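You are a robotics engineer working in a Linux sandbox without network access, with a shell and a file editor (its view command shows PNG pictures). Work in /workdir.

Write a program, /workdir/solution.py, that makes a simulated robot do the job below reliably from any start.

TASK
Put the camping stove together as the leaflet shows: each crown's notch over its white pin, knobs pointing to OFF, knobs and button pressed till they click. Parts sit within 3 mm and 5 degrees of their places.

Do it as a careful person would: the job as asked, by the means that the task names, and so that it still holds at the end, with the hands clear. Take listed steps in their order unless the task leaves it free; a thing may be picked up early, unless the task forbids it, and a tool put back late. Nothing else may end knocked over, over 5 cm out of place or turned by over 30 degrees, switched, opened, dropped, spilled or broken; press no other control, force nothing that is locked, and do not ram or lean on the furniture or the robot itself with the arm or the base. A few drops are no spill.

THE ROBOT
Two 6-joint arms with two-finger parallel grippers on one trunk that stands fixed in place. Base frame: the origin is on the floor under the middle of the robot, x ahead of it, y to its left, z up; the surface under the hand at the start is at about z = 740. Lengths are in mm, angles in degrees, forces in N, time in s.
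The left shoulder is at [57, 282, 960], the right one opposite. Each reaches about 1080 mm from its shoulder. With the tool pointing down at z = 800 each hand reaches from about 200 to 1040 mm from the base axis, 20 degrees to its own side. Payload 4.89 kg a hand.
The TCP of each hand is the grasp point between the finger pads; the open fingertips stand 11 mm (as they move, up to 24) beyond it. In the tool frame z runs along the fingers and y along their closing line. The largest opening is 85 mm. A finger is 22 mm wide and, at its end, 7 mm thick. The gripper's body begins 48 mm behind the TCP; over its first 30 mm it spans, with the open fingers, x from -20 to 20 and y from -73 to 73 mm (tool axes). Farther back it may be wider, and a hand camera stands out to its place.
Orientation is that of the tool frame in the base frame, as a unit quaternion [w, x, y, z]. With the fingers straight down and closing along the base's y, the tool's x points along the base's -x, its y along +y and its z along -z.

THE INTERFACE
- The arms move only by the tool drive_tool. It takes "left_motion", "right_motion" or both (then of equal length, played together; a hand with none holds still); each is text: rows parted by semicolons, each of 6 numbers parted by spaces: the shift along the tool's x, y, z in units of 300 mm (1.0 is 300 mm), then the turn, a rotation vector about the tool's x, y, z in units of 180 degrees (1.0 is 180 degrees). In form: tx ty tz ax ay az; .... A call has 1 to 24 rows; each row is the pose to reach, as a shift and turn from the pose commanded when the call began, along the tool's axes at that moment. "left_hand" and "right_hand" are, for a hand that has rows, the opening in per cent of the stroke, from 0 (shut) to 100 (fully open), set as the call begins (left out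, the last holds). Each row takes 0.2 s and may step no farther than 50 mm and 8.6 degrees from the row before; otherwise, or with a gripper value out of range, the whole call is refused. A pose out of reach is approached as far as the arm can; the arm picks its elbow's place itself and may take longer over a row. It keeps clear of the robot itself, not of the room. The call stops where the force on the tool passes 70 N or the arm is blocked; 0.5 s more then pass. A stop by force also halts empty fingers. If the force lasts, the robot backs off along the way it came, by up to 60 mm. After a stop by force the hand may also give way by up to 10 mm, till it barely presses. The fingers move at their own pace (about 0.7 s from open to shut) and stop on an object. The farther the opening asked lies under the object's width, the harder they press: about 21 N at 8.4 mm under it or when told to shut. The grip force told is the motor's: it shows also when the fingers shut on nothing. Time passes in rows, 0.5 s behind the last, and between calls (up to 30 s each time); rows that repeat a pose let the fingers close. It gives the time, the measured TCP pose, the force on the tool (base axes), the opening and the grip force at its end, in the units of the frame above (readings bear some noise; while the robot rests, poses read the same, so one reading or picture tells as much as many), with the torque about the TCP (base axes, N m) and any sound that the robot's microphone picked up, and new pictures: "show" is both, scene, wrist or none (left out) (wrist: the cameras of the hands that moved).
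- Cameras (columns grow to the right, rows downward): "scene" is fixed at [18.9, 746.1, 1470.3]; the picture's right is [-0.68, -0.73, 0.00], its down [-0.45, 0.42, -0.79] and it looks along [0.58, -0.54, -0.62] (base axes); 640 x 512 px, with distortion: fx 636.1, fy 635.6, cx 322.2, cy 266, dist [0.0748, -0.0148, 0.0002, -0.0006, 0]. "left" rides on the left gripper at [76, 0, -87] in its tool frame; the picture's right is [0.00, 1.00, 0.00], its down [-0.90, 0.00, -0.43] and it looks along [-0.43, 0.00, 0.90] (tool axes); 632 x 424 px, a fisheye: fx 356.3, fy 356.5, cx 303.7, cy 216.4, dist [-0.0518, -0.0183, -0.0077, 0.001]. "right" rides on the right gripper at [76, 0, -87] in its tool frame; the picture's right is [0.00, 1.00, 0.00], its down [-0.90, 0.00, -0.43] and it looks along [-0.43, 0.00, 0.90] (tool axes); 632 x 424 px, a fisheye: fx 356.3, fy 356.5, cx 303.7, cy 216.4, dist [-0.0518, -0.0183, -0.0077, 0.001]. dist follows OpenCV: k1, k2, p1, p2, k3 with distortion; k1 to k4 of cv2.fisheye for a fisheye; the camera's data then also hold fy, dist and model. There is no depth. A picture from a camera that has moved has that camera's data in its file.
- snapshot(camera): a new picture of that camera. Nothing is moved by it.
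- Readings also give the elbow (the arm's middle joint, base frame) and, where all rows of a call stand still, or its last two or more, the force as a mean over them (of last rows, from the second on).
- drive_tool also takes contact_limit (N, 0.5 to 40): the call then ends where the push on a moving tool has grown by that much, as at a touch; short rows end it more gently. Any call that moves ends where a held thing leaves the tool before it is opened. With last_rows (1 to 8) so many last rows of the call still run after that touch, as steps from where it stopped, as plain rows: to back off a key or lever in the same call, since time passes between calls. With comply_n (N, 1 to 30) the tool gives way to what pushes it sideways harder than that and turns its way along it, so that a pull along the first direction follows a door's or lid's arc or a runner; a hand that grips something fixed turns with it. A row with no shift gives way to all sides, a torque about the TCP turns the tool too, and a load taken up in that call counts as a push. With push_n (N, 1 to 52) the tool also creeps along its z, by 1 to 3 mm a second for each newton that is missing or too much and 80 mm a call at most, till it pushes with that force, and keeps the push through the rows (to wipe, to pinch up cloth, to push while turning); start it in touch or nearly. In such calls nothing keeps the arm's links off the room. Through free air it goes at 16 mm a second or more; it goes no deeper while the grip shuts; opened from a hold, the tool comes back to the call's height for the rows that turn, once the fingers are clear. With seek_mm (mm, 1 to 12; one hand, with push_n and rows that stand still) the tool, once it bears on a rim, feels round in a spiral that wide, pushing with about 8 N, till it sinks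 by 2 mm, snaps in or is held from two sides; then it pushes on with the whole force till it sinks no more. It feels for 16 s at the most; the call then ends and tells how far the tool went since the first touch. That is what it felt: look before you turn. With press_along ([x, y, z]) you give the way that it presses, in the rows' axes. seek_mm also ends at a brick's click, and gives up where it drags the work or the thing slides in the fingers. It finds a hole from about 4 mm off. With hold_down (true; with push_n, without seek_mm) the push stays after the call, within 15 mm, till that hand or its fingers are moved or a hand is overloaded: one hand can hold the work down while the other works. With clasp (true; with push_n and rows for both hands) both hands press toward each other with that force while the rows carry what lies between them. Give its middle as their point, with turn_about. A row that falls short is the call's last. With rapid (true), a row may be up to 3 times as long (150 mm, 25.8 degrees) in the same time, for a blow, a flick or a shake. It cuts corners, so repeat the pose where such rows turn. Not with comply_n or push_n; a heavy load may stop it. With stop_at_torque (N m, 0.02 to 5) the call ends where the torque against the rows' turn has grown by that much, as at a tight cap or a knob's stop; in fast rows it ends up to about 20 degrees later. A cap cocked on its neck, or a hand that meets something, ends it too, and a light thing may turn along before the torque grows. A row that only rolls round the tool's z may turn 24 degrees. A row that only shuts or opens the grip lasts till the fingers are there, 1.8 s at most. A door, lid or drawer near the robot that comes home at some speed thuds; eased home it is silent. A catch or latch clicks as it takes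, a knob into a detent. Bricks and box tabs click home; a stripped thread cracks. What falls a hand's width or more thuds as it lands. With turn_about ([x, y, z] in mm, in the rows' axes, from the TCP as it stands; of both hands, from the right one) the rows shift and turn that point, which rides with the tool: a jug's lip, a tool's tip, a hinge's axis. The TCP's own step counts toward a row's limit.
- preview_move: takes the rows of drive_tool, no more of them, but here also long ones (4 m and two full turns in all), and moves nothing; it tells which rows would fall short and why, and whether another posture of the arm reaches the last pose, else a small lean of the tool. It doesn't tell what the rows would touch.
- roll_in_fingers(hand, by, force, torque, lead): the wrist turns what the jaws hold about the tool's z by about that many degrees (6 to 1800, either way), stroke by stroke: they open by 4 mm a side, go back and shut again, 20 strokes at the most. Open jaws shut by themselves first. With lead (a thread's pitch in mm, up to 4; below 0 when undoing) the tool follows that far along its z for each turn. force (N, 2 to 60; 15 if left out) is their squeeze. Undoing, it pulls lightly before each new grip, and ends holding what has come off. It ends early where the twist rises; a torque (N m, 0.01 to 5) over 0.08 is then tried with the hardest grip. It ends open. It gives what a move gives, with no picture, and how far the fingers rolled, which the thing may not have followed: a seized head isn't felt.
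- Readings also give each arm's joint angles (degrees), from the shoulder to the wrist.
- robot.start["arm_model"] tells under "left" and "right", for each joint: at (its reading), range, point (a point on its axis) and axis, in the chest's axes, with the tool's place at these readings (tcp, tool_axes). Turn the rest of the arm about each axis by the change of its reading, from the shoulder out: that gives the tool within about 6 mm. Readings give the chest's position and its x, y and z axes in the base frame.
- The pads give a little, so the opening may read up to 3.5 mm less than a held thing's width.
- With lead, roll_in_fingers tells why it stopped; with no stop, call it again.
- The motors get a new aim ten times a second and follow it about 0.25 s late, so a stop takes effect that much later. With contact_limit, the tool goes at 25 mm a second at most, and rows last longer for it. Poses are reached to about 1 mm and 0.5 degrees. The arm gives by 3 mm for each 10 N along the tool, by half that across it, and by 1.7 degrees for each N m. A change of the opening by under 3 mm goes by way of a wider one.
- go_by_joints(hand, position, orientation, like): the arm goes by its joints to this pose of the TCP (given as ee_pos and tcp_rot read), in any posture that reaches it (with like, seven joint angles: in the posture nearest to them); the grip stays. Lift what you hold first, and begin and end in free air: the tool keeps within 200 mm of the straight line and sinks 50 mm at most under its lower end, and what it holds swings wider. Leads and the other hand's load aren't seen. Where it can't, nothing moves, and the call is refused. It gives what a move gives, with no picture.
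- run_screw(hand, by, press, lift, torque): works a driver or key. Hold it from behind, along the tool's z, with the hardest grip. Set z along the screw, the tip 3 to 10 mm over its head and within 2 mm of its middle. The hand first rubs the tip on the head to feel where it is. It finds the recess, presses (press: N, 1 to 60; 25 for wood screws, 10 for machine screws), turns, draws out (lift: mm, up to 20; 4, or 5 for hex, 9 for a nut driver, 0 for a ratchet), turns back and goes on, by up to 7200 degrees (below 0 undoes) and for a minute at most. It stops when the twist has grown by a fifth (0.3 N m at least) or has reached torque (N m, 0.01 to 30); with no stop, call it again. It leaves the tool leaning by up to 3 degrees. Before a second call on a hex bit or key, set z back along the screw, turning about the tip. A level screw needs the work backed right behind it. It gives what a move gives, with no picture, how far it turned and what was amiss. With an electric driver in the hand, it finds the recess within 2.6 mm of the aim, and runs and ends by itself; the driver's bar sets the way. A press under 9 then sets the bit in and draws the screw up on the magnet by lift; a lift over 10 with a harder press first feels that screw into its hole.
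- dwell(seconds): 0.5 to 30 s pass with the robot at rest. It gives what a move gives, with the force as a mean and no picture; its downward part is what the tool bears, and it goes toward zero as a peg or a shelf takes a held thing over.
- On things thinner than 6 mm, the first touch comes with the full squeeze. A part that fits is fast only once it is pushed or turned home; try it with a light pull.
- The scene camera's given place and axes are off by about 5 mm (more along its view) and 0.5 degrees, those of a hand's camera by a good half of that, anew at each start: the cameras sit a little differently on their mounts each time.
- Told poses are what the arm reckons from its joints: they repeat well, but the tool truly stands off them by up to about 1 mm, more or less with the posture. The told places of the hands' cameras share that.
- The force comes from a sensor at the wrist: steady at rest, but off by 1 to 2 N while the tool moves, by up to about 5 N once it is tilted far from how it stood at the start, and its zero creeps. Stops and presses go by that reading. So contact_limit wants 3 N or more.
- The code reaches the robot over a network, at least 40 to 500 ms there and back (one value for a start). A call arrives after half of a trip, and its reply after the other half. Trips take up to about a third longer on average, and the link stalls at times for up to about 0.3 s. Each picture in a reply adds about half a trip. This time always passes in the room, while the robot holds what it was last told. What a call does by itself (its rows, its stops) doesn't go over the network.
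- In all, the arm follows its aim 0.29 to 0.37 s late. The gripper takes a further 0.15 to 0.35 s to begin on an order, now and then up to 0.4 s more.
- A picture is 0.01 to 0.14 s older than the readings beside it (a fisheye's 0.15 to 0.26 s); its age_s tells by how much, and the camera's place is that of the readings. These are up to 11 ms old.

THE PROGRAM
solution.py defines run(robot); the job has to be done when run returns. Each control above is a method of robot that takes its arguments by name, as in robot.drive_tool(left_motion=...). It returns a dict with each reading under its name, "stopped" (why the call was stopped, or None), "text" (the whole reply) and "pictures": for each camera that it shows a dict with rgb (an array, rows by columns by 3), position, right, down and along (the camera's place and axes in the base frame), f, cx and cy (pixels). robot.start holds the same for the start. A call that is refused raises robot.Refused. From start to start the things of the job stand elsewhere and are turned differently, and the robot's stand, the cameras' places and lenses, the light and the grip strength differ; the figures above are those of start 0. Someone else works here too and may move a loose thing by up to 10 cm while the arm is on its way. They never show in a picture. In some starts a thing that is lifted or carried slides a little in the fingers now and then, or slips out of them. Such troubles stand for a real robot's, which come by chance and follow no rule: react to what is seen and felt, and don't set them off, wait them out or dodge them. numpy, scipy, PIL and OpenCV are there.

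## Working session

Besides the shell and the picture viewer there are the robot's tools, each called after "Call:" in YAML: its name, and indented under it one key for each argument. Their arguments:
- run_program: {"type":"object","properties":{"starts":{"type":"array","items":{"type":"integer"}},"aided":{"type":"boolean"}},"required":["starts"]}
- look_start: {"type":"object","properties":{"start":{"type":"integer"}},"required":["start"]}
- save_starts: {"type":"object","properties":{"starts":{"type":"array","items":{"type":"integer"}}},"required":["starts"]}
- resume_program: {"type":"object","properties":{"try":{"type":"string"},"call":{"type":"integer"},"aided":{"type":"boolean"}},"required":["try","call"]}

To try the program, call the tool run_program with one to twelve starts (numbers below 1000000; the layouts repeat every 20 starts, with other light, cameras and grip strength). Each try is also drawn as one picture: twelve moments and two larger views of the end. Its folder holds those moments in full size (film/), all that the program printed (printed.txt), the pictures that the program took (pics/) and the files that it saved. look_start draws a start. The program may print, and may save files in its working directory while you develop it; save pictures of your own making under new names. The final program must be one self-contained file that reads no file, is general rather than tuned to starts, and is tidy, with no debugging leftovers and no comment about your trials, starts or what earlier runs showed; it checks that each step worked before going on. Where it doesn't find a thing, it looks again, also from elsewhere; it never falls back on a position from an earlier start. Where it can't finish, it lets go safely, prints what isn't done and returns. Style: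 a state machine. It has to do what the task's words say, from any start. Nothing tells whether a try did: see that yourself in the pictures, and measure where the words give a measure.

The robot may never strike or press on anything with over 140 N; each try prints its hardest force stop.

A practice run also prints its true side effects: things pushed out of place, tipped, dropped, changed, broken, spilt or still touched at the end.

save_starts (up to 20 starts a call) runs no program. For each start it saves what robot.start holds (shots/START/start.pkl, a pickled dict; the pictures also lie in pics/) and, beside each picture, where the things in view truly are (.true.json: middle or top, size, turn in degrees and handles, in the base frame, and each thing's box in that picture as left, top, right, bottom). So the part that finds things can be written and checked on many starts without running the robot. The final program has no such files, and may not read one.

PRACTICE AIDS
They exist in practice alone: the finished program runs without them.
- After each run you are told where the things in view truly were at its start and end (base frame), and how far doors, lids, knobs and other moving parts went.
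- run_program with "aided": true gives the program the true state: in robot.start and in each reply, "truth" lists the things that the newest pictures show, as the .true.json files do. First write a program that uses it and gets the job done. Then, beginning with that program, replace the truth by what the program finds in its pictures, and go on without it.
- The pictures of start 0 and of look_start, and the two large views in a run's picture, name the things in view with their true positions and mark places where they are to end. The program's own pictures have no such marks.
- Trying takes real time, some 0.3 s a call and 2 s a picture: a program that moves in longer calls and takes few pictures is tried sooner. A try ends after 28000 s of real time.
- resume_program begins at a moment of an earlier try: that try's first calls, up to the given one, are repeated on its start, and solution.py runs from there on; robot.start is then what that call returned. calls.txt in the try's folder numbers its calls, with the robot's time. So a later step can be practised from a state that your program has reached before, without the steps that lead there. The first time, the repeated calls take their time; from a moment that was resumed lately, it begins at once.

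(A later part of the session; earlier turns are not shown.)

```bash
cd /workdir/dev/src; cat a_head* b_solids* c_view*
```

```text
"""Puts a two-burner camping stove together with a two-armed robot.

The job runs as a state machine (class Job). It surveys the table with the hand
cameras, calibrates them, and then takes the parts in the leaflet's order: drip
dishes, crowns, covers, pan supports, knobs, igniter button. Things are located
by fitting the outlines of simple solid models to the pictures.

Lengths are in mm, angles in degrees, forces in N. A pose is a 4 x 4 matrix.
"""
import copy
import heapq
import itertools
import re
from dataclasses import dataclass, field
from enum import Enum, auto
from functools import cached_property, lru_cache
from typing import Callable

import cv2
import numpy as np
from scipy import ndimage
from scipy.optimize import least_squares
from scipy.signal import fftconvolve
from scipy.spatial.transform import Rotation

# --------------------------------------------------------------------------
# Poses
# --------------------------------------------------------------------------

UP = np.array([0.0, 0.0, 1.0])
DOWN = np.diag([-1.0, 1.0, -1.0])


def turn(vector):
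    """Rotation matrix of a rotation vector."""
    return Rotation.from_rotvec(vector, degrees=True).as_matrix()


def turn_vector(rotation):
    return Rotation.from_matrix(rotation).as_rotvec(degrees=True)


def pose_at(position=(0, 0, 0), yaw=0.0, rotation=None):
    pose = np.eye(4)
    pose[:3, :3] = turn(yaw * UP) if rotation is None else rotation
    pose[:3, 3] = position
    return pose


def inverse(pose):
    return np.linalg.inv(pose)


def apply(pose, points):
    return np.asarray(points) @ pose[:3, :3].T + pose[:3, 3]


def shifted(pose, shift):
    return pose_at(pose[:3, 3] + shift, rotation=pose[:3, :3])


def raised(pose, height):
    return shifted(pose, height * UP)


def nudged(pose, step):
    """The pose shifted by step[:3] and turned about its origin by step[3:]."""
    return pose_at(pose[:3, 3] + step[:3], rotation=turn(step[3:]) @ pose[:3, :3])


def step_between(first, second):
    """The step that nudges the first pose into the second."""
    return np.r_[second[:3, 3] - first[:3, 3], turn_vector(second[:3, :3] @ first[:3, :3].T)]


def wrapped(angle, period=360.0):
    return (angle + period / 2) % period - period / 2


def yaw_of(pose):
    return np.degrees(np.arctan2(pose[1, 0], pose[0, 0]))


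def tilt_of(pose):
    return np.degrees(np.arccos(np.clip(pose[2, 2], -1, 1)))


def levelled(pose):
    return pose_at(pose[:3, 3], yaw_of(pose))


def stands_level(pose):
    return tilt_of(pose) < 5


def settled(pose):
    """The pose, without a tilt that is too slight to be sure of."""
    return levelled(pose) if stands_level(pose) else pose


def tool_pose(position, yaw=0.0, lean=(0.0, 0.0)):
    """Fingers down. At yaw 0 the camera is on the -x side; a lean (0, -a) points them to +x."""
    return pose_at(position, rotation=turn(yaw * UP) @ turn((*lean, 0)) @ DOWN)


def lean_of(tool):
    return 180 - tilt_of(tool)


def backed(tool, distance):
    """The tool drawn away from a grip: upwards in the plane of its pads, or backwards if it leans far."""
    way = unit(UP - tool[2, 1] * tool[:3, 1]) if lean_of(tool) < 30 else -tool[:3, 2]
    return shifted(tool, distance * way)


def yaw_and_lean(tool):
    x, y, z, w = Rotation.from_matrix(tool[:3, :3] @ DOWN).as_quat()
    yaw = wrapped(2 * np.degrees(np.arctan2(z, w)))
    return yaw, turn_vector(turn(-yaw * UP) @ tool[:3, :3] @ DOWN)[:2]


def gap_between(first, second):
    """Distance of two poses as seen from above."""
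    return np.linalg.norm(first[:2, 3] - second[:2, 3])


def unit(vectors):
    return vectors / np.maximum(np.linalg.norm(vectors, axis=-1, keepdims=True), 1e-9)


def grid(*axes):
    """All combinations of the given values, one per row."""
    return np.stack(np.meshgrid(*axes, indexing="ij"), -1).reshape(-1, len(axes)).astype(float)


def spread(half, pitch):
    """Evenly spaced values from -half to half, zero among them."""
    count = int(np.ceil(half / pitch))
    return np.linspace(-half, half, 2 * count + 1)


# --------------------------------------------------------------------------
# Solid models
# --------------------------------------------------------------------------

NOTHING, WOOD, RED, CREAM, STEEL, BRASS, BLACK, ORANGE, WHITE, HAND = range(10)
EDGE_PITCH = 1.5


class Shape:
    """A box or an upright cylinder, less the shapes that are cut out of it."""

    def __init__(self, is_round, low, high, material, yaw=0.0, lean=0.0, cuts=(), traced=True):
        low, high = np.array(low, float), np.array(high, float)
        self.is_round, self.material, self.cuts, self.traced = is_round, material, cuts, traced
        self.half = (high - low) / 2
        self.pose = pose_at(rotation=turn(yaw * UP) @ turn((0, lean, 0))) @ pose_at((low + high) / 2)
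        self.to_local = inverse(self.pose)

    def placed(self, pose):
        """A copy of the shape, moved by a pose."""
        shape = copy.copy(self)
        shape.pose, shape.to_local = pose @ self.pose, inverse(pose @ self.pose)
        shape.cuts = tuple(cut.placed(pose) for cut in self.cuts)
        return shape

    def span(self, origin, rays):
        """Where rays enter and leave the uncut shape, and the axes of those two faces."""
        start = apply(self.to_local, origin) / self.half
        along = rays @ self.to_local[:3, :3].T / self.half
        along[np.abs(along) < 1e-9] = 1e-9
        a, b = (-1 - start) / along, (1 - start) / along
        near, far = np.minimum(a, b), np.maximum(a, b)
        if self.is_round:
            square = along[:, 0] ** 2 + along[:, 1] ** 2
            middle = -(along[:, :2] @ start[:2]) / square
            half = middle ** 2 - (start[:2] @ start[:2] - 1) / square
            half = np.where(half > 0, np.sqrt(np.abs(half)), -np.inf)
            near[:, :2], far[:, :2] = (middle - half)[:, None], (middle + half)[:, None]
        return near.max(1), far.min(1), near.argmax(1), far.argmin(1)

    def hit(self, origin, rays):
        """Distance to the first hit of each ray (inf for none) and the axis of the face hit."""
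        enter, leave, face, _ = self.span(origin, rays)
        spans = [cut.span(origin, rays) for cut in self.cuts]
        for cut_enter, cut_leave, _, cut_face in spans + spans[:-1]:
            within = (cut_enter <= enter + 1e-6) & (enter < cut_leave)
            enter, face = np.where(within, cut_leave, enter), np.where(within, cut_face, face)
        return np.where((enter < leave - 1e-6) & (enter > 0), enter, np.inf), face

    def distance(self, points, topless=False):
        """Signed distance of points from the shape. Cuts are open at the top."""
        local = apply(self.to_local, points)
        over = np.abs(local) - self.half
        if topless:
            over[:, 2] = -local[:, 2] - self.half[2]
        if self.is_round:
            over = np.stack([np.hypot(local[:, 0], local[:, 1]) - self.half[0], over[:, 2]], 1)
        uncut = np.linalg.norm(np.maximum(over, 0), axis=1) + np.minimum(over.max(1), 0)
        return np.max([uncut, *(-cut.distance(points, True) for cut in self.cuts)], axis=0)

    def edges(self, pitch):
        """Points along the shape's edges, and the edges' directions there."""
        points, tangents = [], []
        if self.is_round:
            count = max(12, int(2 * np.pi * self.half[0] / pitch))
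            angles = np.arange(count) * 2 * np.pi / count
            for end in (-1, 1):
                points.append(np.c_[np.cos(angles), np.sin(angles), np.full(count, end)])
                tangents.append(np.c_[-np.sin(angles), np.cos(angles), np.zeros(count)])
        else:
            for axis, a, b in itertools.product(range(3), (-1, 1), (-1, 1)):
                count = int(round(2 * self.half[axis] / pitch))
                along = (np.arange(count) + 0.5) * 2 / max(count, 1) - 1
                points.append(np.roll(np.c_[along, np.full(count, a), np.full(count, b)], axis, 1))
                tangents.append(np.tile(np.eye(3)[axis], (count, 1)))
        return (apply(self.pose, np.vstack(points) * self.half),
                unit(np.vstack(tangents) * self.half) @ self.pose[:3, :3].T)

    def flanks(self, eye):
        """Points along the two side lines of a cylinder as seen from the eye, and directions."""
        x, y, _ = apply(self.to_local, eye)
        count = int(2 * self.half[2] / EDGE_PITCH)
        if not self.is_round or count < 3 or np.hypot(x, y) < 1.5 * self.half[0]:
            return np.empty((0, 3)), np.empty((0, 3))
        angles = np.arctan2(y, x) + np.array([-1, 1]) * np.arccos(self.half[0] / np.hypot(x, y))
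        angle, height = grid(angles, np.linspace(-0.8, 0.8, count)).T
        points = np.c_[np.cos(angle), np.sin(angle), height] * self.half
        return apply(self.pose, points), np.tile(UP, (len(points), 1))


def box(low, high, material=NOTHING, **options):
    return Shape(False, low, high, material, **options)


def cylinder(radius, bottom, top, material=NOTHING, at=(0, 0), **options):
    radii = np.broadcast_to(radius, 2)
    return Shape(True, [*(at - radii), bottom], [*(at + radii), top], material, **options)


class Model:
    """A rigid thing made of shapes."""

    def __init__(self, *shapes, pitch=EDGE_PITCH, faint_creases=False):
        self.shapes, self.pitch, self.faint_creases = shapes, pitch, faint_creases
        corners = np.vstack([apply(s.pose, grid(*[(-1, 1)] * 3) * s.half) for s in shapes])
        self.low, self.high = corners.min(0), corners.max(0)
        self.middle = (self.low + self.high) / 2
        self.extent = np.linalg.norm(self.high - self.middle)

    @cached_property
    def edges(self):
        return [part.edges(self.pitch) for shape in self.shapes if shape.traced
                for part in (shape, *shape.cuts)]

    @cached_property
    def skin(self):
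        """Points on the model, for keeping it clear of other things."""
        return np.vstack([shape.edges(10.0)[0] for shape in self.shapes])

    def outline(self, eye):
        """Points and directions of all lines that may show to the eye."""
        lines = self.edges + [shape.flanks(eye) for shape in self.shapes if shape.traced]
        return np.vstack([p for p, _ in lines]), np.vstack([t for _, t in lines])

    def distance(self, points):
        return np.min([shape.distance(points) for shape in self.shapes], axis=0)


def cast(scene, origin, rays):
    """First hits of rays in a list of (model, pose): distance, list index, material, face axis."""
    depth = np.full(len(rays), np.inf)
    owner, material, face = (np.full(len(rays), value) for value in (-1, NOTHING, 0))
    for index, (model, pose) in enumerate(scene):
        middle = apply(pose, model.middle) - origin
        near = np.flatnonzero(middle @ middle - (rays @ middle) ** 2 < model.extent ** 2)
        if len(near) == 0:
            continue
        local_origin, local_rays = apply(inverse(pose), origin), rays[near] @ pose[:3, :3]
        for shape in model.shapes:
            distance, axis = shape.hit(local_origin, local_rays)
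            first = distance < depth[near]
            where = near[first]
            depth[where], face[where] = distance[first], axis[first]
            owner[where], material[where] = index, shape.material
    return depth, owner, material, face


# The stove's origin is in the middle of its top, with x towards its back.
STOVE_HEIGHT = 62.0
BURNER_X, STEM_X, SIDE_Y = 35.0, -85.0, 95.0
PRONGS = (45, 135, 225, 315)


def stove_model():
    shapes = [box((-125, -190, -STOVE_HEIGHT), (125, 190, -0.2), RED, traced=False),
              box((125, -145, -42), (145, -125, -26), BRASS, traced=False),
              box((-116.1, -170, -0.2), (-50, 170, 0), CREAM)]
    for y, cup in ((SIDE_Y, 23.0), (-SIDE_Y, 17.0)):
        shapes += [cylinder(32.4, 1.2, 1.8, STEEL, (BURNER_X, y)),
                   cylinder(cup, 0, 14, STEEL, (BURNER_X, y), traced=False),
                   cylinder(2.5, 0, 22, WHITE, (BURNER_X - cup - 3, y), traced=False),
                   cylinder((6.9, 4.15), 0, 0.05, ORANGE, (STEM_X - 0.1, y + 30)),
                   cylinder((3.9, 2.55), 0, 0.05, ORANGE, (STEM_X - 20.1, y + 24))]
    shapes += [cylinder(3, 0, 14, BRASS, (STEM_X, y), traced=False) for y in (SIDE_Y, 0, -SIDE_Y)]
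    return Model(*shapes, pitch=2.5)


def crown_model(radius):
    """The notch lies on the -x side."""
    recess = cylinder(radius - 8.2, 12.6, 21.1)
    notch = box((-radius - 1, -0.184 * radius, 9), (5.5 - radius, 0.184 * radius, 21.1))
    return Model(cylinder(radius + 0.4, 9, 21.1, BRASS, cuts=(recess, notch)),
                 cylinder(radius - 10.5, 0, 9, BRASS))


def cover_model(radius):
    return Model(cylinder(radius, 6, 12.3, BLACK), cylinder(radius - 11, 0, 6, BLACK))


def support_model():
    shapes = [cylinder(65, 0, 7.7, BLACK, cuts=(cylinder(57.4, 0, 7.7),))]
    for yaw in PRONGS:
        shapes += [box((28.2, -2.3, 40.4), (69.6, 2.3, 49.1), BLACK, yaw=yaw),
                   box((60.1, -2.3, 0), (69.6, 2.3, 40.4), BLACK, yaw=yaw)]
    return Model(*shapes, pitch=2.5)


STOVE = stove_model()
DISH = Model(cylinder(56, 0, 16, STEEL, cuts=(cylinder(53.8, 2.7, 16), cylinder(33.5, 0, 2.7))),
             pitch=2.5)
KNOB = Model(cylinder(17.8, 0, 10.2, BLACK), box((-16.2, -5.5, 10.2), (16.2, 5.5, 26.9), BLACK),
             box((1.7, -1.5, 26.9), (15.5, 1.5, 27.1), WHITE), pitch=1.2)
BUTTON = Model(cylinder(10.4, 0, 15.7, ORANGE), cylinder(8.5, 15.7, 18, ORANGE), pitch=1.2)
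LEAFLET = Model(box((0, -210, 0), (193, 210, 3), WHITE), box((0, -210, 0), (3, 210, 314), WHITE, lean=32.5))
TABLE = Model(box((-2000, -2000, -30), (2000, 2000, 0), WOOD, traced=False))


def fingertip(opening):
    """How far the fingertips stand beyond the TCP; the fingers swing on links."""
    return np.sqrt(57.5 ** 2 - (opening / 2 - 5.5) ** 2) - 33.0


@lru_cache(maxsize=None)
def hand_model(opening):
    """The gripper and its camera in the tool frame. Only the pads' faces are exact."""
    inner, tip = opening / 2, fingertip(opening)
    rough = [((-20, -73, -78), (20, 73, -48)), ((30, -25, -125), (105, 25, -72))]
    finger = [((-11, inner, tip - 37.5), (11, inner + 7, tip)),
              ((-9, inner + 7, tip - 37.5), (9, inner + 14, tip - 8)),
              ((-20, inner - 1, -50), (20, inner + 33, tip - 35))]
    shapes = [cylinder(45, -240, -78, HAND, traced=False)]
    shapes += [box(*corners, HAND, traced=False) for corners in rough]
    for yaw in (0, 180):
        shapes.append(box((-11, inner, tip - 37.5), (11, inner + 0.02, tip), HAND, yaw=yaw))
        shapes += [box(*corners, HAND, yaw=yaw, traced=False) for corners in finger]
    return Model(*shapes)


def separation(first, second, horizon=40.0):
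    """Distance between two placed models, each given as (model, pose), up to the horizon."""
    nearest = horizon
    for (model, pose), (other, other_pose) in ((first, second), (second, first)):
        points = apply(inverse(pose) @ other_pose, other.skin)
        points = points[np.all((points > model.low - nearest) & (points < model.high + nearest), axis=1)]
        if len(points):
            nearest = min(nearest, model.distance(points).min())
    return nearest


# --------------------------------------------------------------------------
# Pictures and the fitting of models to them
# --------------------------------------------------------------------------

NOMINAL_MOUNT = pose_at((76, 0, -87), rotation=turn((0, -25.53, 0)) @ turn((0, 0, 90)))
DARK_LEVEL = 8.0
LENS_LIMIT = 330.0

# A tone is a log colour told as (shade, red over green, green over blue), less that of the wood.
TO_TONE = np.array([[1 / 3, 1 / 3, 1 / 3], [1, -1, 0], [0, 1, -1]], np.float32)
TONES, TONE_SPREADS = np.array([
    [(-0.20, 0.00, 0.00), (0.60, 0.300, 0.300)],    # anything else
    [(-0.05, 0.00, 0.00), (0.28, 0.022, 0.025)],    # wood
    [(-0.40, 0.48, -0.09), (0.30, 0.150, 0.040)],   # red
    [(0.28, -0.08, -0.04), (0.20, 0.025, 0.025)],   # cream
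    [(-0.12, -0.07, -0.09), (0.24, 0.025, 0.030)],  # steel
    [(-0.25, 0.07, 0.23), (0.30, 0.040, 0.070)],    # brass
    [(-0.70, -0.07, -0.16), (0.20, 0.030, 0.045)],  # black
    [(-0.20, 0.34, 0.25), (0.30, 0.080, 0.100)],    # orange
    [(0.25, -0.07, -0.07), (0.22, 0.025, 0.030)],   # white
], np.float32).transpose(1, 0, 2)
LOG_COLOURS = np.vstack([TONES, TONES[BLACK]]) @ np.linalg.inv(TO_TONE).T


@dataclass
class Camera:
    """A hand camera: its pose in the tool frame, and the tone in which it shows the table's wood."""
    mount: np.ndarray = field(default_factory=NOMINAL_MOUNT.copy)
    wood: np.ndarray = field(default_factory=lambda: np.zeros(3, np.float32))


class View:
    """A fisheye picture of a hand camera, with the tool's pose and opening at that moment."""

    def __init__(self, picture, camera, tool, opening):
        self.camera, self.tool = camera, tool
        self.hand = (hand_model(round(opening * 5) / 5), tool)
        self.focal = np.array([picture["f"], picture["fy"]])
        self.centre = np.array([picture["cx"], picture["cy"]])
        self.distortion = np.r_[np.asarray(picture["dist"])[::-1], 1.0]
        self.raw = np.asarray(picture["rgb"])
        self.size = np.array(self.raw.shape[1::-1])

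    @property
    def eye(self):
        return self.tool @ self.camera.mount

    @cached_property
    def rgb(self):
        return cv2.GaussianBlur(self.raw.astype(np.float32), (0, 0), 0.7)

    @cached_property
    def log(self):
        return np.log(cv2.GaussianBlur(self.rgb, (0, 0), 0.8) + DARK_LEVEL)

    @cached_property
    def slopes(self):
        """Change of the log colour over 3 px, along columns and along rows."""
        return np.stack([cv2.Sobel(self.log, cv2.CV_32F, *order) * 3 / 8
                         for order in ((1, 0), (0, 1))], 2)

    @cached_property
    def likeness(self):
        """For each pixel and material, from 0 to 1, how well the one's tone speaks for the other."""
        tones = self.log @ TO_TONE.T - self.camera.wood
        density = np.stack([np.exp(-0.5 * (((tones - tone) / sigma) ** 2).sum(-1)) / sigma.prod()
                            for tone, sigma in zip(TONES, TONE_SPREADS)], -1) + 1e-9
        density[..., NOTHING] *= 5
        density[..., STEEL] = np.maximum(density[..., STEEL], 0.5 * density[..., WHITE])
        return density / density.max(-1, keepdims=True)

    def project(self, points):
        local = apply(inverse(self.eye), points)
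        off_axis = np.hypot(local[..., 0], local[..., 1]) + 1e-9
        angle = np.minimum(np.arctan2(off_axis, local[..., 2]), 1.25)
        scale = angle * np.polyval(self.distortion, angle ** 2) / off_axis
        return self.centre + self.focal * scale[..., None] * local[..., :2]

    def rays(self, pixels):
        flat = (pixels - self.centre) / self.focal
        radius = np.minimum(np.linalg.norm(flat, axis=-1), 0.98) + 1e-9
        angle = radius
        for _ in range(10):
            angle = radius / np.polyval(self.distortion, angle ** 2)
        return np.c_[unit(flat) * np.sin(angle)[:, None], np.cos(angle)] @ self.eye[:3, :3].T

    def holds(self, pixels, margin=4):
        return (np.all((pixels > margin) & (pixels < self.size - 1 - margin), axis=-1)
                & (np.linalg.norm(pixels - self.centre, axis=-1) < LENS_LIMIT - margin))

    def sample(self, image, pixels):
        """Values of an image at a two-dimensional array of pixels."""
        pixels = pixels.astype(np.float32)
        return cv2.remap(image, pixels[..., 0], pixels[..., 1], cv2.INTER_LINEAR,
                         borderMode=cv2.BORDER_REPLICATE)

    def lookup(self, image, pixels):
        """Values of an image at the nearest whole pixels."""
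        pixels = np.clip(np.round(pixels).astype(int), 0, self.size - 1)
        return image[pixels[..., 1], pixels[..., 0]]

    def render(self, scene):
        """Images of how the hand and a scene would show: distance, place and material."""
        columns, rows = (np.arange(1.5, size, 4) for size in self.size)
        eye, rays = self.eye[:3, 3], self.rays(grid(columns, rows))
        depth, _, material, _ = cast([self.hand, *scene], eye, rays)
        depth = np.minimum(depth, 1e4)
        return [cv2.resize(values.reshape(len(columns), len(rows), -1).swapaxes(0, 1).astype(np.float32),
                           self.size, interpolation=cv2.INTER_NEAREST)
                for values in (depth, eye + depth[:, None] * rays, material)]

    def depths(self, scene):
        """An image of the distance to the hand and the scene, their borders a little widened."""
        return cv2.erode(self.render(scene)[0], np.ones((5, 5)))

    def motion(self, points, pivot):
        """Pixel motion of points for each of the six parts of a step about the pivot."""
        pixels = self.project(points)
        by_shift = np.stack([self.project(points + 0.1 * axis) - pixels for axis in np.eye(3)], -1)
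        by_turn = np.cross((points - pivot)[:, None], by_shift) * np.radians(1)
        return np.concatenate([by_shift, by_turn], -1) * 10


class Outline:
    """The edges that a model is expected to show in a view, and what they should look like."""

    def __init__(self, view, model, pose, others):
        eye = view.eye[:3, 3]
        points, tangents = model.outline(apply(inverse(pose), eye))
        points, tangents = apply(pose, points), tangents @ pose[:3, :3].T
        pixels = view.project(points)
        normals = unit(view.project(points + 0.1 * tangents) - pixels)[:, ::-1] * (1, -1)

        offsets = np.array([-0.7, 0.7, -3.0, 3.0])[:, None, None]
        rays = view.rays((pixels + offsets * normals).reshape(-1, 2))
        scene = [(model, pose), *others]
        depth, owner, material, face = (a.reshape(4, -1) for a in cast(scene, eye, rays))
        behind = np.linalg.norm(points - eye, axis=1) - np.minimum(depth[:2], 1e4)
        own = (owner[:2] == 0) & (np.abs(behind) < 6)
        keep = own.any(0) & (behind.min(0) < 1) & (behind.max(0) < 6) & view.holds(pixels)
        keep &= ~((material == HAND) & (owner != 0)).any(0)

        contrast = LOG_COLOURS[material[1]] - LOG_COLOURS[material[0]]
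        shade = contrast.mean(1)
        tint = contrast - shade[:, None]
        border = (np.abs(shade) > 0.5) | (np.linalg.norm(tint, axis=1) > 0.1)
        crease = (material[0] == material[1]) & ((face[0] != face[1]) | (np.abs(behind[0] - behind[1]) > 2))
        keep &= border | (crease & (model.faint_creases | np.isin(material[0], (STEEL, BRASS))))

        self.view, self.pose = view, pose
        self.points, self.pixels, self.normals = points[keep], pixels[keep], normals[keep]
        self.shade = (np.sign(shade) * (np.abs(shade) > 0.5))[keep]
        self.tint = (tint / np.maximum(np.linalg.norm(tint, axis=1), 0.15)[:, None])[keep]
        self.motion = view.motion(self.points, pose[:3, 3])

    def __len__(self):
        return len(self.points)

    def response(self, change):
        """How much changes of log colour (points x samples x 3) look like the expected edges."""
        shade = change.mean(-1)
        shade = np.where(self.shade[:, None] == 0, 0.6 * np.abs(shade), self.shade[:, None] * shade)
        return shade + np.einsum("nsc,nc->ns", change, self.tint)

    def sweep(self, poses):
        """For each of many poses near the outline's own, how well the picture supports it."""
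        moves = np.asarray(poses) @ inverse(self.pose)
        pixels = self.view.project(np.einsum("sij,nj->nsi", moves[:, :3, :3], self.points) + moves[:, :3, 3])
        change = np.einsum("nsic,ni->nsc", self.view.lookup(self.view.slopes, pixels), self.normals)
        response = np.maximum(self.response(change), 0)
        return (response / (response + 0.12)).mean(0)

    def measure(self, reach):
        """Offset (px) and strength of the best edge across each point, within the reach."""
        offsets = np.arange(-reach - 1.5, reach + 1.6, 0.5)
        line = self.pixels[:, None] + offsets[:, None] * self.normals[:, None]
        along = self.normals[:, None, ::-1] * (1, -1)
        profile = np.mean([self.view.sample(self.view.rgb, line + k * along) for k in (-1, 0, 1)], 0)
        profile = profile / (profile.mean(1, keepdims=True) + DARK_LEVEL)
        response = self.response(profile[:, 4:] - profile[:, :-4])
        before, here, after = response[:, :-2], response[:, 1:-1], response[:, 2:]
        offsets = offsets[3:-3]
        peaks = np.where((here >= before) & (here > after), here, 0)
        best = np.arange(len(self)), (peaks / (1 + (offsets / reach) ** 2)).argmax(1)
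        curve = np.minimum(before[best] - 2 * here[best] + after[best], -1e-6)
        return offsets[best[1]] + np.clip(0.25 * (before - after)[best] / curve, -0.3, 0.3), peaks[best]


@dataclass
class Fit:
    pose: np.ndarray
    support: float = 0.0                # share of the expected edges that were found
    count: int = 0                      # edge points found
    information: np.ndarray = field(default_factory=lambda: np.zeros((6, 6)))
    quality: float = 0.0                # of a part's fit, by its edges and its colours


def leeway(sigmas, axes=np.eye(3), pivot=(0, 0, 0)):
    """Information matrix of a step with these sigmas along the axes, and about the axes at a pivot."""
    frame = np.kron(np.eye(2), axes.T)
    frame[:3, 3:] = axes.T @ np.cross(np.eye(3), pivot).T * np.radians(1)
    return frame.T @ np.diag(np.asarray(sigmas, float) ** -2) @ frame


def fit(views, model, pose, others, prior, doubt):
    """Refines a pose that may be off by doubt (mm) till the model's outline lies on the edges."""
    result = Fit(pose)
    scale = max([view.focal[0] / np.linalg.norm(view.eye[:3, 3] - pose[:3, 3]) for view in views] + [0])
    for reach in [*np.geomspace(np.clip(doubt * scale, 2, 12), 1.5, 3), 1.5]:
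        hands = [[] if model is view.hand[0] else [view.hand] for view in views]
        outlines = [Outline(v, model, result.pose, hand + others) for v, hand in zip(views, hands)]
        outlines = [outline for outline in outlines if len(outline)]
        if sum(map(len, outlines)) < 10:
            return Fit(result.pose)
        offset, strength = np.hstack([outline.measure(reach) for outline in outlines])
        jacobian = np.vstack([np.einsum("ni,nij->nj", o.normals, o.motion) for o in outlines])
        trust = np.clip((strength - 0.03) / 0.12, 0, 1)
        pull, step = prior @ step_between(result.pose, pose), np.zeros(6)
        for width in np.geomspace(reach, max(0.4, reach / 5), 6):
            weights = trust / (1 + ((offset - jacobian @ step) / width) ** 2) ** 2
            information = jacobian.T @ (weights[:, None] * jacobian)
            step = np.linalg.solve(information + prior, jacobian.T @ (weights * offset) + pull)
        found = (strength > 0.05) & (np.abs(offset - jacobian @ step) < 1.0)
        result = Fit(nudged(result.pose, step), found.mean(), int(found.sum()), information)
    return result
```

```bash
cd /workdir/dev/src; cat d_search* d_tumbled* e_parts*
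```

```text
# --------------------------------------------------------------------------
# Searching the pictures
# --------------------------------------------------------------------------

TABLE_Z = 740.0
TABLE_POSE = pose_at(TABLE_Z * UP)
WORK_AREA = ((220.0, -620.0), (1160.0, 900.0))
MOUNT_SIGMAS = np.array([3.0, 3.0, 3.0, 0.35, 0.35, 0.35])
ARM_SLACK = np.diag([0.5, 0.5, 0.5, 0.1, 0.1, 0.1]) ** 2
PAD_SLACK = np.diag([0.6, 0.6, 0.6, 1.0, 1.0, 1.0]) ** 2


@dataclass(frozen=True)
class Patch:
    """A level patch on or beside a thing where a material should show, or should not."""
    material: int
    height: float
    covers: Callable
    shows: bool = True


@dataclass
class Match:
    score: float
    pose: np.ndarray


def ring(inner, outer):
    return lambda x, y: (np.hypot(x, y) >= inner) & (np.hypot(x, y) <= outer)


def strip(front, back, right, left):
    return lambda x, y: (x >= front) & (x <= back) & (y >= right) & (y <= left)


STOVE_PATTERN = (
    Patch(CREAM, 0, strip(-114, -52, -168, 168)), Patch(RED, 0, strip(-48, 122, -186, 186)),
    Patch(RED, 0, strip(-120, -48, 172, 186)), Patch(RED, 0, strip(-120, -48, -186, -172)),
    Patch(RED, 0, strip(-48, -10, -186, 186)))
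LEAFLET_PATTERN = (
    Patch(RED, 44, strip(18, 38, -180, 200)), Patch(WHITE, 88, strip(48, 64, -206, 206)),
    Patch(WOOD, 0, strip(0, 100, 185, 208), False), Patch(WOOD, 0, strip(0, 100, 212, 235)),
    Patch(WOOD, 0, strip(0, 100, -208, -185), False), Patch(WOOD, 0, strip(0, 100, -235, -212)))


def balance_colours(camera, views):
    """Takes the commonest tone on the table for that of its wood."""
    points = np.c_[grid(np.arange(300, 1000, 5), np.arange(-350, 600, 5)), np.full(140 * 190, TABLE_Z)]
    tones = []
    for view in views:
        pixels = view.project(points)
        clear = view.holds(pixels, 20) & (view.lookup(view.depths([]), pixels) > 300)
        tones.append(view.lookup(view.log, pixels[clear]) @ TO_TONE.T)
    tones = np.vstack(tones)
    bins = np.linspace(-0.3, 0.5, 161)
    counts = cv2.GaussianBlur(np.histogram2d(tones[:, 1], tones[:, 2], bins)[0], (0, 0), 3)
    commonest = bins[list(np.unravel_index(counts.argmax(), counts.shape))]
    camera.wood = np.median(tones[np.linalg.norm(tones[:, 1:] - commonest, axis=1) < 0.04], axis=0)


class Mosaic:
    """Views laid over each other on level planes, as seen from above."""

    def __init__(self, views, area, pitch, screens):
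        self.views, self.pitch = views, pitch
        axes = [np.arange(low, high, pitch) for low, high in zip(*area)]
        self.cells, self.shape = grid(*axes), tuple(map(len, axes))
        self.depths = [view.depths(screens) for view in views]

    def sights(self, height):
        """For each view, the cells' likeness to the materials and the weight of that sight."""
        points = np.c_[self.cells, np.full(len(self.cells), height)]
        for view, depths in zip(self.views, self.depths):
            pixels, offsets = view.project(points), view.eye[:3, 3] - points
            distance = np.linalg.norm(offsets, axis=1)
            seen = view.holds(pixels, 8) & (view.lookup(depths, pixels) > distance - 12)
            weight = seen * (np.maximum(offsets[:, 2], 0) / distance) ** 4 * (400 / distance) ** 2
            yield view.lookup(view.likeness, pixels), weight.astype(np.float32)[:, None]

    def layer(self, height):
        """The cells' mean likeness to the materials, and whether they were seen."""
        total, weights = 0, 1e-9
        for likeness, weight in self.sights(height):
            total, weights = total + likeness * weight, weights + weight
        seen = (weights > 0.003).astype(np.float32)
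        return (seen * total / weights).reshape(*self.shape, -1), seen.reshape(self.shape)

    def matches(self, pattern, level, radius, yaws=(0,), least=0.3, count=1, allowed=True):
        """The best separate places of a pattern on a level, among the allowed cells."""
        offsets = self.pitch * np.arange(-int(radius / self.pitch), int(radius / self.pitch) + 1)
        layers = {height: self.layer(level + height) for height in {patch.height for patch in pattern}}
        scores = np.ones((len(yaws), *self.shape), np.float32)
        for (index, yaw), patch in itertools.product(enumerate(yaws), pattern):
            x, y = (grid(offsets, offsets) @ turn(yaw * UP)[:2, :2]).T
            kernel = patch.covers(x, y).reshape(len(offsets), -1).astype(np.float32)
            likeness, seen = layers[patch.height]
            total, share = (cv2.filter2D(image, -1, kernel / kernel.sum(), borderType=cv2.BORDER_CONSTANT)
                            for image in (likeness[..., patch.material], seen))
            mean = (total + 0.003) / (share + 0.03)
            scores[index] *= mean if patch.shows else 1 - mean
        best, best_yaw = scores.max(0).ravel() * allowed, np.asarray(yaws)[scores.argmax(0).ravel()]
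        found = []
        while len(found) < count and best.max() >= least:
            cell = best.argmax()
            found.append(Match(best[cell], pose_at((*self.cells[cell], level), best_yaw[cell])))
            best[np.linalg.norm(self.cells - self.cells[cell], axis=1) < radius] = -1
        return found


def around(pose, reach):
    return pose[:2, 3] - reach, pose[:2, 3] + reach


def best_views(views, pose, screens, count=3):
    """The views that show a place largest, most from above and least hidden."""
    points = apply(pose, grid((-15, 0, 15), (-15, 0, 15), (12,)))
    worth = []
    for view in views:
        offsets = points - view.eye[:3, 3]
        distance = np.linalg.norm(offsets, axis=1)
        depth = cast([view.hand, *screens], view.eye[:3, 3], unit(offsets))[0]
        seen = view.holds(view.project(points), 15) & (depth > distance - 12)
        worth.append(seen.mean() ** 2 * np.mean(offsets[:, 2] ** 2 / distance ** 4))
    return [views[i] for i in np.argsort(worth)[::-1][:count] if worth[i] > 0.2 * max(worth)]


def agreement(views, model, poses, others):
    """For each pose, how well the colours in the views agree with the model's (0 to 1)."""
    totals, counts = np.zeros(len(poses)), np.zeros(len(poses))
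    main = model.shapes[0].material
    for view in views:
        outline = view.project(np.vstack([apply(pose, model.skin) for pose in poses]))
        low, high = outline.min(0) - 2, outline.max(0) + 2
        pitch = max(1, int(np.sqrt(np.prod(high - low) / 2500)))
        pixels = grid(*[np.arange(int(a), b, pitch) for a, b in zip(low, high)])
        pixels = pixels[view.holds(pixels)]
        eye, rays, likeness = view.eye[:3, 3], view.rays(pixels), view.lookup(view.likeness, pixels)
        depth, _, behind, _ = cast([view.hand, *others], eye, rays)
        telling = (behind != HAND) & (behind != main)
        for index, pose in enumerate(poses):
            own_depth, _, material, _ = cast([(model, pose)], eye, rays)
            shown = own_depth < depth
            agrees = np.where(shown & (material == main), likeness[:, main], 1 - likeness[:, main])
            totals[index] += agrees[shown | telling].sum()
            counts[index] += (shown | telling).sum()
    return totals / np.maximum(counts, 1)


def find_stove(views, model=STOVE, screens=()):
    """The stove's pose, or None."""
    level, screens = TABLE_Z + STOVE_HEIGHT, list(screens)
    mosaic = Mosaic(views, WORK_AREA, 6.0, screens)
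    for rough in mosaic.matches(STOVE_PATTERN, level, 235, np.arange(0, 360, 6), 0.1):
        finer = Mosaic(views, around(rough.pose, 260), 2.5, screens)
        for match in finer.matches(STOVE_PATTERN, level, 235, yaw_of(rough.pose) + spread(5, 1), 0.1):
            views = best_views(views, match.pose, screens, 5)
            found = fit(views, model, match.pose, screens, leeway((10, 10, 1, 0.1, 0.1, 2)), 5.0)
            return found.pose if found.support > 0.3 else None
    return None


def find_leaflet(views, stove):
    """The leaflet's pose, or None."""
    mosaic = Mosaic(views, WORK_AREA, 5.0, [(STOVE, stove)])
    for match in mosaic.matches(LEAFLET_PATTERN, TABLE_Z, 265, spread(45, 3), 0.02, 3):
        if gap_between(match.pose @ pose_at(LEAFLET.middle), stove) > 200:
            return match.pose
    return None


def fit_part(views, kind, pose, others, prior, doubt):
    """Fits a part and rates the fit; one that shows little of the part's outline rates low."""
    found = fit(views, kind.model, pose, others, prior, doubt)
    if found.count:
        enough = len(views) * np.pi * kind.radius / kind.model.pitch
        colour = agreement(views, kind.model, [found.pose], others)[0]
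        found.quality = found.support * colour * min(1, found.count / enough)
    return found


def edge_score(views, model, pose, others):
    """How much edge the views show where the model's outline would lie."""
    outlines = [Outline(view, model, pose, [view.hand, *others]) for view in views]
    strength = np.hstack([outline.measure(2.5)[1] for outline in outlines if len(outline)] + [0])
    return (strength / (strength + 0.12) - 0.3).sum()


def examine(views, kind, pose, others):
    """Fits a part that lies about at this pose; if it stands level, it may be turned in any way."""
    views = best_views(views, pose, others)
    found = fit_part(views, kind, pose, others, leeway((8, 8, 0.7, 0.2, 0.2, 0.01)), 4.0)
    if kind.period and stands_level(pose) and found.quality > 0.08:
        poses = [found.pose @ pose_at(yaw=yaw) for yaw in np.arange(0, kind.period, kind.period / 45)]
        scores = np.array([agreement(views, kind.model, poses, others),
                           [edge_score(views, kind.model, pose, others) for pose in poses]])
        pose = poses[(scores / (scores.std(1, keepdims=True) + 1e-9)).sum(0).argmax()]
        found = fit_part(views, kind, pose, others, leeway((4, 4, 0.7, 0.2, 0.2, 8)), 2.0)
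    return found


def find_hold(view, kind, grip, hold, others):
    """Fits a part that the hand holds about at this pose in the tool frame, or that slid from there."""
    pose, pads = view.tool @ hold, view.tool @ pose_at(fingertip(grip.width) * UP)
    outline = Outline(view, kind.model, pose, [view.hand, *others])
    if not len(outline):
        return Fit(pose)
    slides = grid(spread(9, 1), np.arange(-3, 13), spread(12, 4))
    poses = [pads @ pose_at((x, 0, z), rotation=turn((0, pitch, 0))) @ inverse(pads) @ pose
             for x, z, pitch in slides]
    slid = poses[(outline.sweep(poses) * (1 - 0.1 * np.linalg.norm(slides / (9, 12, 15), axis=1))).argmax()]
    sigmas = (3, 1, 3, 1.5, 5, 3 if kind.period else 0.3)
    as_held, as_slid = (fit_part([view], kind, start, others,
                                 leeway(sigmas, pads[:3, :3], pads[:3, 3] - start[:3, 3]), 3.0)
                        for start in (pose, slid))
    return as_slid if as_slid.quality > 1.05 * as_held.quality else as_held


def calibrate(views, stove):
    """Finds how the cameras sit on their hands, from views of the stove and of their own pads.

    Sets the cameras' mounts and returns the stove's pose.
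    """
    cameras = list({id(view.camera): view.camera for view in views}.values())
    level = pose_at((*stove[:2, 3], TABLE_Z + STOVE_HEIGHT), yaw_of(stove))
    for doubt in (8.0, 3.0, 1.5):
        sightings = []
        for view in views:
            on_stove = fit([view], STOVE, stove, [], leeway((doubt, doubt, doubt, 0.5, 0.5, 0.5)), doubt)
            on_pads = fit([view], *view.hand, [(TABLE, TABLE_POSE)],
                          leeway((doubt, doubt, doubt, 0.2, 0.2, 0.2)), doubt / 2)
            for seen, known, slack in ((on_stove, None, ARM_SLACK), (on_pads, view.tool, PAD_SLACK)):
                if seen.support > 0.45 and seen.count > 30:
                    weight = np.linalg.inv(np.linalg.inv(seen.information + 1e-6 * np.eye(6)) + slack)
                    root = np.linalg.cholesky((weight + weight.T) / 2 + 1e-9 * np.eye(6)).T
                    sightings.append((view, inverse(view.eye) @ seen.pose, known, root))

        def misfits(steps):
            stove_step, *mount_steps = steps.reshape(-1, 6)
            mounts = {id(c): nudged(NOMINAL_MOUNT, step) for c, step in zip(cameras, mount_steps)}
            rows = [stove_step / (20, 20, 3, 0.1, 0.1, 3), *(mount_steps / MOUNT_SIGMAS)]
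            for view, in_camera, known, root in sightings:
                place = nudged(level, stove_step) if known is None else known
                rows.append(root @ step_between(place, view.tool @ mounts[id(view.camera)] @ in_camera))
            return np.concatenate(rows)

        solution = least_squares(misfits, np.zeros(6 + 6 * len(cameras)), loss="soft_l1", f_scale=2)
        stove_step, *mount_steps = solution.x.reshape(-1, 6)
        stove = nudged(level, stove_step)
        for camera, step in zip(cameras, mount_steps):
            camera.mount = nudged(NOMINAL_MOUNT, step)
    return stove


# --------------------------------------------------------------------------
# Searching for a part that may lie in any way, as after a fall
# --------------------------------------------------------------------------

HIGHEST_FALLEN = 120.0      # over the table


class Evidence:
    """A view's pixels rated from -1 to 1 for showing something of a material that the scene lacks."""

    def __init__(self, view, material, scene, room_at):
        depth, places, expected = view.render(scene)
        self.view, self.depth, self.height = view, cv2.erode(depth, np.ones((5, 5))), places[..., 2]
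        expected[room_at(places.reshape(-1, 3)).reshape(depth.shape) < 10] = NOTHING
        on_hand, explained = (cv2.dilate(np.isin(expected, materials).astype(np.uint8), np.ones((7, 7))) > 0
                              for materials in ((HAND,), (material, WHITE, NOTHING)))
        rating = 2 * view.likeness[..., material] - 1
        self.rating = np.where(explained, np.minimum(rating, 0), rating) * ~on_hand

    def at(self, points):
        """The ratings where points would show; 0 for hidden ones."""
        view, pixels = self.view, self.view.project(points)
        hidden = view.lookup(self.depth, pixels) < np.linalg.norm(points - view.eye[:3, 3], axis=1) - 8
        return view.lookup(self.rating, pixels) * (view.holds(pixels) & ~hidden)

    def matcher(self, model, middle, shifts):
        """A function that gives, for an attitude, the rated area of the silhouette at each shift."""
        view, eye = self.view, self.view.eye[:3, 3]
        scale = view.focal[0] / np.linalg.norm(middle - eye)
        pitch, centre = max(1.0, model.extent * scale / 30), view.project(middle)
        own = int(model.extent * scale / pitch) + 1
        moved = (view.project(middle + shifts) - centre) / pitch
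        wide = own + int(np.abs(moved).max()) + 2
        pixels = centre + pitch * grid(*[np.arange(-wide, wide + 1)] * 2).reshape(2 * wide + 1, -1, 2)
        rating = np.where(self.height > middle[2], np.maximum(self.rating, 0), self.rating)
        rating = view.sample(cv2.GaussianBlur(rating, (0, 0), pitch / 2), pixels) * view.holds(pixels)
        rays = view.rays(pixels[wide - own:wide + own + 1, wide - own:wide + own + 1].reshape(-1, 2))

        def match(attitude):
            pose = pose_at(middle - attitude @ model.middle, rotation=attitude)
            silhouette = (cast([(model, pose)], eye, rays)[1] == 0).reshape(2 * own + 1, -1)
            areas = cv2.filter2D(rating, -1, silhouette.astype(np.float32)) * (pitch / scale) ** 2
            return ndimage.map_coordinates(areas, (moved + wide).T, order=1)
        return match


def tumbled_shape(model, pitch):
    """On a grid about a model's middle, how often each point is inside it as it turns every way."""
    steps = pitch * np.arange(-int(model.extent / pitch), int(model.extent / pitch) + 1)
    offsets = grid(steps, steps, steps)
    shells = np.round(np.linalg.norm(offsets, axis=1) / pitch).astype(int)
    inside = model.distance(model.middle + offsets) < pitch / 2
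    return (np.bincount(shells, inside) / np.bincount(shells))[shells].reshape(3 * steps.shape)


def clumps(evidence, model, area, count):
    """The places in space where the evidence clumps most as it would about the model's middle."""
    pitch = 4.0
    axes = [np.arange(low, high, pitch) for low, high in zip(*area)]
    axes.append(TABLE_Z + np.arange(2, HIGHEST_FALLEN, pitch))
    points = grid(*axes)
    ratings = np.array([each.at(points) for each in evidence])
    solid = (ratings.min(0) > -0.3) & ((ratings > 0.3).sum(0) >= 2)
    mass = fftconvolve(solid.reshape(*map(len, axes)), tumbled_shape(model, pitch), "same").ravel()
    found, least = [], max(0.25 * mass.max(), 1)
    while len(found) < count and mass.max() > least:
        found.append(points[mass.argmax()])
        mass[np.linalg.norm(points - found[-1], axis=1) < model.extent] = 0
    return found


def attitudes(kind, pitch):
    """Attitudes of a part about this many degrees apart, as far as its silhouette tells them apart."""
    for tilt in np.arange(0, 181, pitch):
        azimuths = np.linspace(0, 360, max(1, round(360 * np.sin(np.radians(tilt)) / pitch)), endpoint=False)
        for azimuth, spin in itertools.product(azimuths, kind.spins):
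            yield turn(azimuth * UP) @ turn((0, tilt, 0)) @ turn(spin * UP)


def match_silhouettes(evidence, model, middle, rotations, reach):
    """For each attitude, the match with its best place within the reach of a middle; the best first."""
    shifts = grid(*[spread(reach, reach / 8)] * 3)
    matchers, matches = [each.matcher(model, middle, shifts) for each in evidence], []
    for attitude in rotations:
        lowest = middle[2] + ((model.skin - model.middle) @ attitude[2]).min()
        scores = sum(match(attitude) for match in matchers) - 1e6 * (lowest + shifts[:, 2] < TABLE_Z - 4)
        place = middle + shifts[scores.argmax()] - attitude @ model.middle
        matches.append(Match(scores.max(), pose_at(place, rotation=attitude)))
    return sorted(matches, key=lambda match: -match.score)


def likely_poses(evidence, kind, middle):
    """Poses of a part about a middle, in the attitudes that best explain what the scene doesn't."""
    model, poses = kind.model, []
    for match in match_silhouettes(evidence, model, middle, attitudes(kind, 15), 8 + 0.4 * kind.radius):
        if len(poses) < 6 and match.score > 0 and all(match.pose[:3, 2] @ pose[:3, 2] < 0.9 for pose in poses):
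            poses.append(match.pose)
    turns = grid((-1, 0, 1), (-1, 0, 1), (-1, 0, 1) if len(kind.spins) > 1 else (0,))
    for step in (7, 3):
        poses = [match_silhouettes(evidence, model, apply(pose, model.middle), pose[:3, :3] @ turn(step * turns),
                                   step + 2)[0].pose for pose in poses]
    return poses


def fit_fallen(views, kind, starts, scene):
    """The best free fit from these starts, each also tried upside down."""
    detailed = Model(*kind.model.shapes, pitch=kind.model.pitch, faint_creases=True)
    body = pose_at(kind.model.shapes[0].pose[:3, 3])
    turn_over = body @ pose_at(rotation=DOWN) @ inverse(body)

    def refined(pose):
        prior = leeway((4, 4, 4, 6, 6, 6 if kind.period else 0.01), pose[:3, :3])
        return fit_part(views, kind, pose, scene, prior, 3.0)

    def merit(found):
        """A part neither hovers nor sinks into things, and sooner lands right side up."""
        gap = min(separation((kind.model, found.pose), solid) for solid in scene)
        edges = fit(views, detailed, found.pose, scene, leeway([0.01] * 6), 0).count
        return (found.quality * np.sqrt(edges) * (1 - 0.3 * np.clip((abs(gap) - 2) / 3, 0, 1))
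                * (1 + 0.015 * found.pose[2, 2]))

    best = sorted(map(refined, starts), key=lambda found: -found.quality)[:3]
    fits = [refined(found.pose @ flip) for found in best for flip in (np.eye(4), turn_over)]
    return max(fits, key=merit, default=Fit(None))
# --------------------------------------------------------------------------
# The parts, and how to hold them
# --------------------------------------------------------------------------

PITCHES = (0, 10, -10, 18, -18, 26, -26)
STEEP_PITCHES = tuple(sign * pitch for pitch in range(40, 116, 15) for sign in (1, -1))
ALL_ROUND = tuple(range(0, 360, 15))


@dataclass(frozen=True, eq=False)
class Grip:
    tool: np.ndarray        # the tool's pose in the part's frame
    width: float            # the opening that holds the part
    opening: float          # the opening to come down with
    pitch: float
    cost: float
    rough: bool = False     # it takes the part anyhow, at about that width


def grips(yaws, tips, width, opening, offset=(0, 0), cost=0.0):
    """Grips at these yaws with the fingertips this high, each also pitched about the closing line."""
    found = []
    for yaw, pitch in itertools.product(yaws, PITCHES):
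        height = tips + 8 * np.sin(np.radians(abs(pitch)))
        at_tips = pose_at(yaw=yaw) @ tool_pose((*offset, height), lean=(0, -pitch))
        tool = at_tips @ pose_at(-fingertip(width) * UP)
        found.append(Grip(tool, width, opening, pitch, cost + abs(pitch) / 12))
    return tuple(found)


def steep_grips(yaws, height, width, offset=(0, 0)):
    """Grips from the side on a point at this height, for turning a fallen part back up."""
    found = []
    for yaw, pitch, aside in itertools.product(yaws, STEEP_PITCHES, (0, 5, -5, 9, -9)):
        at_point = pose_at(yaw=yaw) @ tool_pose((*offset, height), lean=(0, -pitch))
        tool = at_point @ pose_at((aside, 0, 4 - fingertip(width)))
        found.append(Grip(tool, width, round(width + 12), pitch, 2.5 + abs(pitch) / 120 + abs(aside) / 8))
    return tuple(found)


def rough_grips(kind, pose, cost):
    """Grips from above on the middle of a small part at this pose, for taking it out into the open."""
    found, width = [], 2 * kind.radius
    for yaw, pitch in itertools.product(ALL_ROUND, PITCHES):
        at_middle = inverse(pose) @ tool_pose(apply(pose, kind.model.middle), yaw, (0, -pitch))
        tool = at_middle @ pose_at((0.4 * kind.radius - fingertip(width)) * UP)
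        found.append(Grip(tool, width, round(1.6 * width), pitch, cost + abs(pitch) / 12, True))
    return tuple(found)


@dataclass(frozen=True, eq=False)
class Kind:
    name: str
    model: Model
    radius: float
    period: float           # turn after which it looks the same; 0 for a round part
    seat: float             # height of its foot over the stove's top when in place
    pattern: tuple
    grips: tuple
    clicks: bool = False
    spins: tuple = (0,)     # turns about its axis that give it different silhouettes


def disc_pattern(material, radius, height):
    return (Patch(material, height, ring(0, radius - 2)),
            Patch(material, height, ring(radius + 4, radius + 9), False))


def ring_pattern(material, inner, outer, height):
    return (Patch(material, height, ring(inner, outer)),
            Patch(material, height, ring(inner - 18, inner - 8), False),
            Patch(material, height, ring(outer + 7, outer + 13), False))


def crown_kind(name, radius):
    clear_of_notch = np.arange(-60, 61, 15)
    width, opening = 2 * radius, 2 * radius + 20
    return Kind(name, crown_model(radius), radius, 360, 5, disc_pattern(BRASS, radius, 16),
                grips(clear_of_notch, 10, width, opening)
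                + grips(clear_of_notch + 180, 10, width, opening, cost=0.3) + steep_grips(ALL_ROUND, 14, width))


def cover_kind(name, radius):
    return Kind(name, cover_model(radius), radius, 0, 20, disc_pattern(BLACK, radius, 10),
                grips(ALL_ROUND, 7, 2 * radius, 2 * radius + 20) + steep_grips(ALL_ROUND, 7.5, 2 * radius))


DRIP_DISH = Kind("drip dish", DISH, 55, 0, 0, ring_pattern(STEEL, 37, 52, 8),
                 grips(ALL_ROUND, 6.5, 4.4, 24, (0, 54)) + grips(ALL_ROUND, 6.5, 4.4, 24, (0, -54)))
LARGE_CROWN, SMALL_CROWN = crown_kind("large crown", 28.5), crown_kind("small crown", 22.5)
LARGE_COVER, SMALL_COVER = cover_kind("large cover", 29), cover_kind("small cover", 23)
PAN_SUPPORT = Kind("pan support", support_model(), 67, 90, 0, ring_pattern(BLACK, 58, 63.5, 5),
                   grips(PRONGS, 38, 4.8, 24, (-38, 0)) + grips(PRONGS, 38, 4.8, 24, (38, 0), cost=0.3)
                   + steep_grips(PRONGS, 18, 4.8, (-63, 0)) + steep_grips(PRONGS, 18, 4.8, (63, 0)),
                   spins=tuple(range(0, 90, 15)))
STOVE_KNOB = Kind("knob", KNOB, 16.5, 360, 2, disc_pattern(BLACK, 16.5, 11),
                  grips((0, 180), 14, 12, 28) + grips(ALL_ROUND, 3.5, 35.5, 52, cost=2.5)
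                  + steep_grips(ALL_ROUND, 5, 35.5),
                  clicks=True, spins=tuple(range(0, 180, 30)))
IGNITER = Kind("igniter button", BUTTON, 10.5, 0, 2, disc_pattern(ORANGE, 10.5, 11),
               grips(ALL_ROUND, 6, 21, 39) + steep_grips(ALL_ROUND, 8, 21), clicks=True)

# The leaflet's steps: what goes where on the stove.
LEFT_BURNER, RIGHT_BURNER = (BURNER_X, SIDE_Y), (BURNER_X, -SIDE_Y)
LEAFLET_STEPS = (
    ("left drip dish", DRIP_DISH, LEFT_BURNER), ("right drip dish", DRIP_DISH, RIGHT_BURNER),
    ("large crown", LARGE_CROWN, LEFT_BURNER), ("small crown", SMALL_CROWN, RIGHT_BURNER),
    ("large cover", LARGE_COVER, LEFT_BURNER), ("small cover", SMALL_COVER, RIGHT_BURNER),
    ("left pan support", PAN_SUPPORT, LEFT_BURNER), ("right pan support", PAN_SUPPORT, RIGHT_BURNER),
    ("left knob", STOVE_KNOB, (STEM_X, SIDE_Y)), ("right knob", STOVE_KNOB, (STEM_X, -SIDE_Y)),
    ("igniter button", IGNITER, (STEM_X, 0)))


@dataclass(eq=False)
class Part:
    """A part with its place on the stove, and what is known of it."""
    name: str
    kind: Kind
    place: tuple
    pose: np.ndarray = None
    done: bool = False
    doubtful: bool = False  # whether the pictures left it open how it lies
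    lifted: bool = False    # whether it has been in the hand, and so may have fallen
    clicked: bool = False
    tries: int = 0

    def seat(self, stove):
        return stove @ pose_at((*self.place, self.kind.seat))
```

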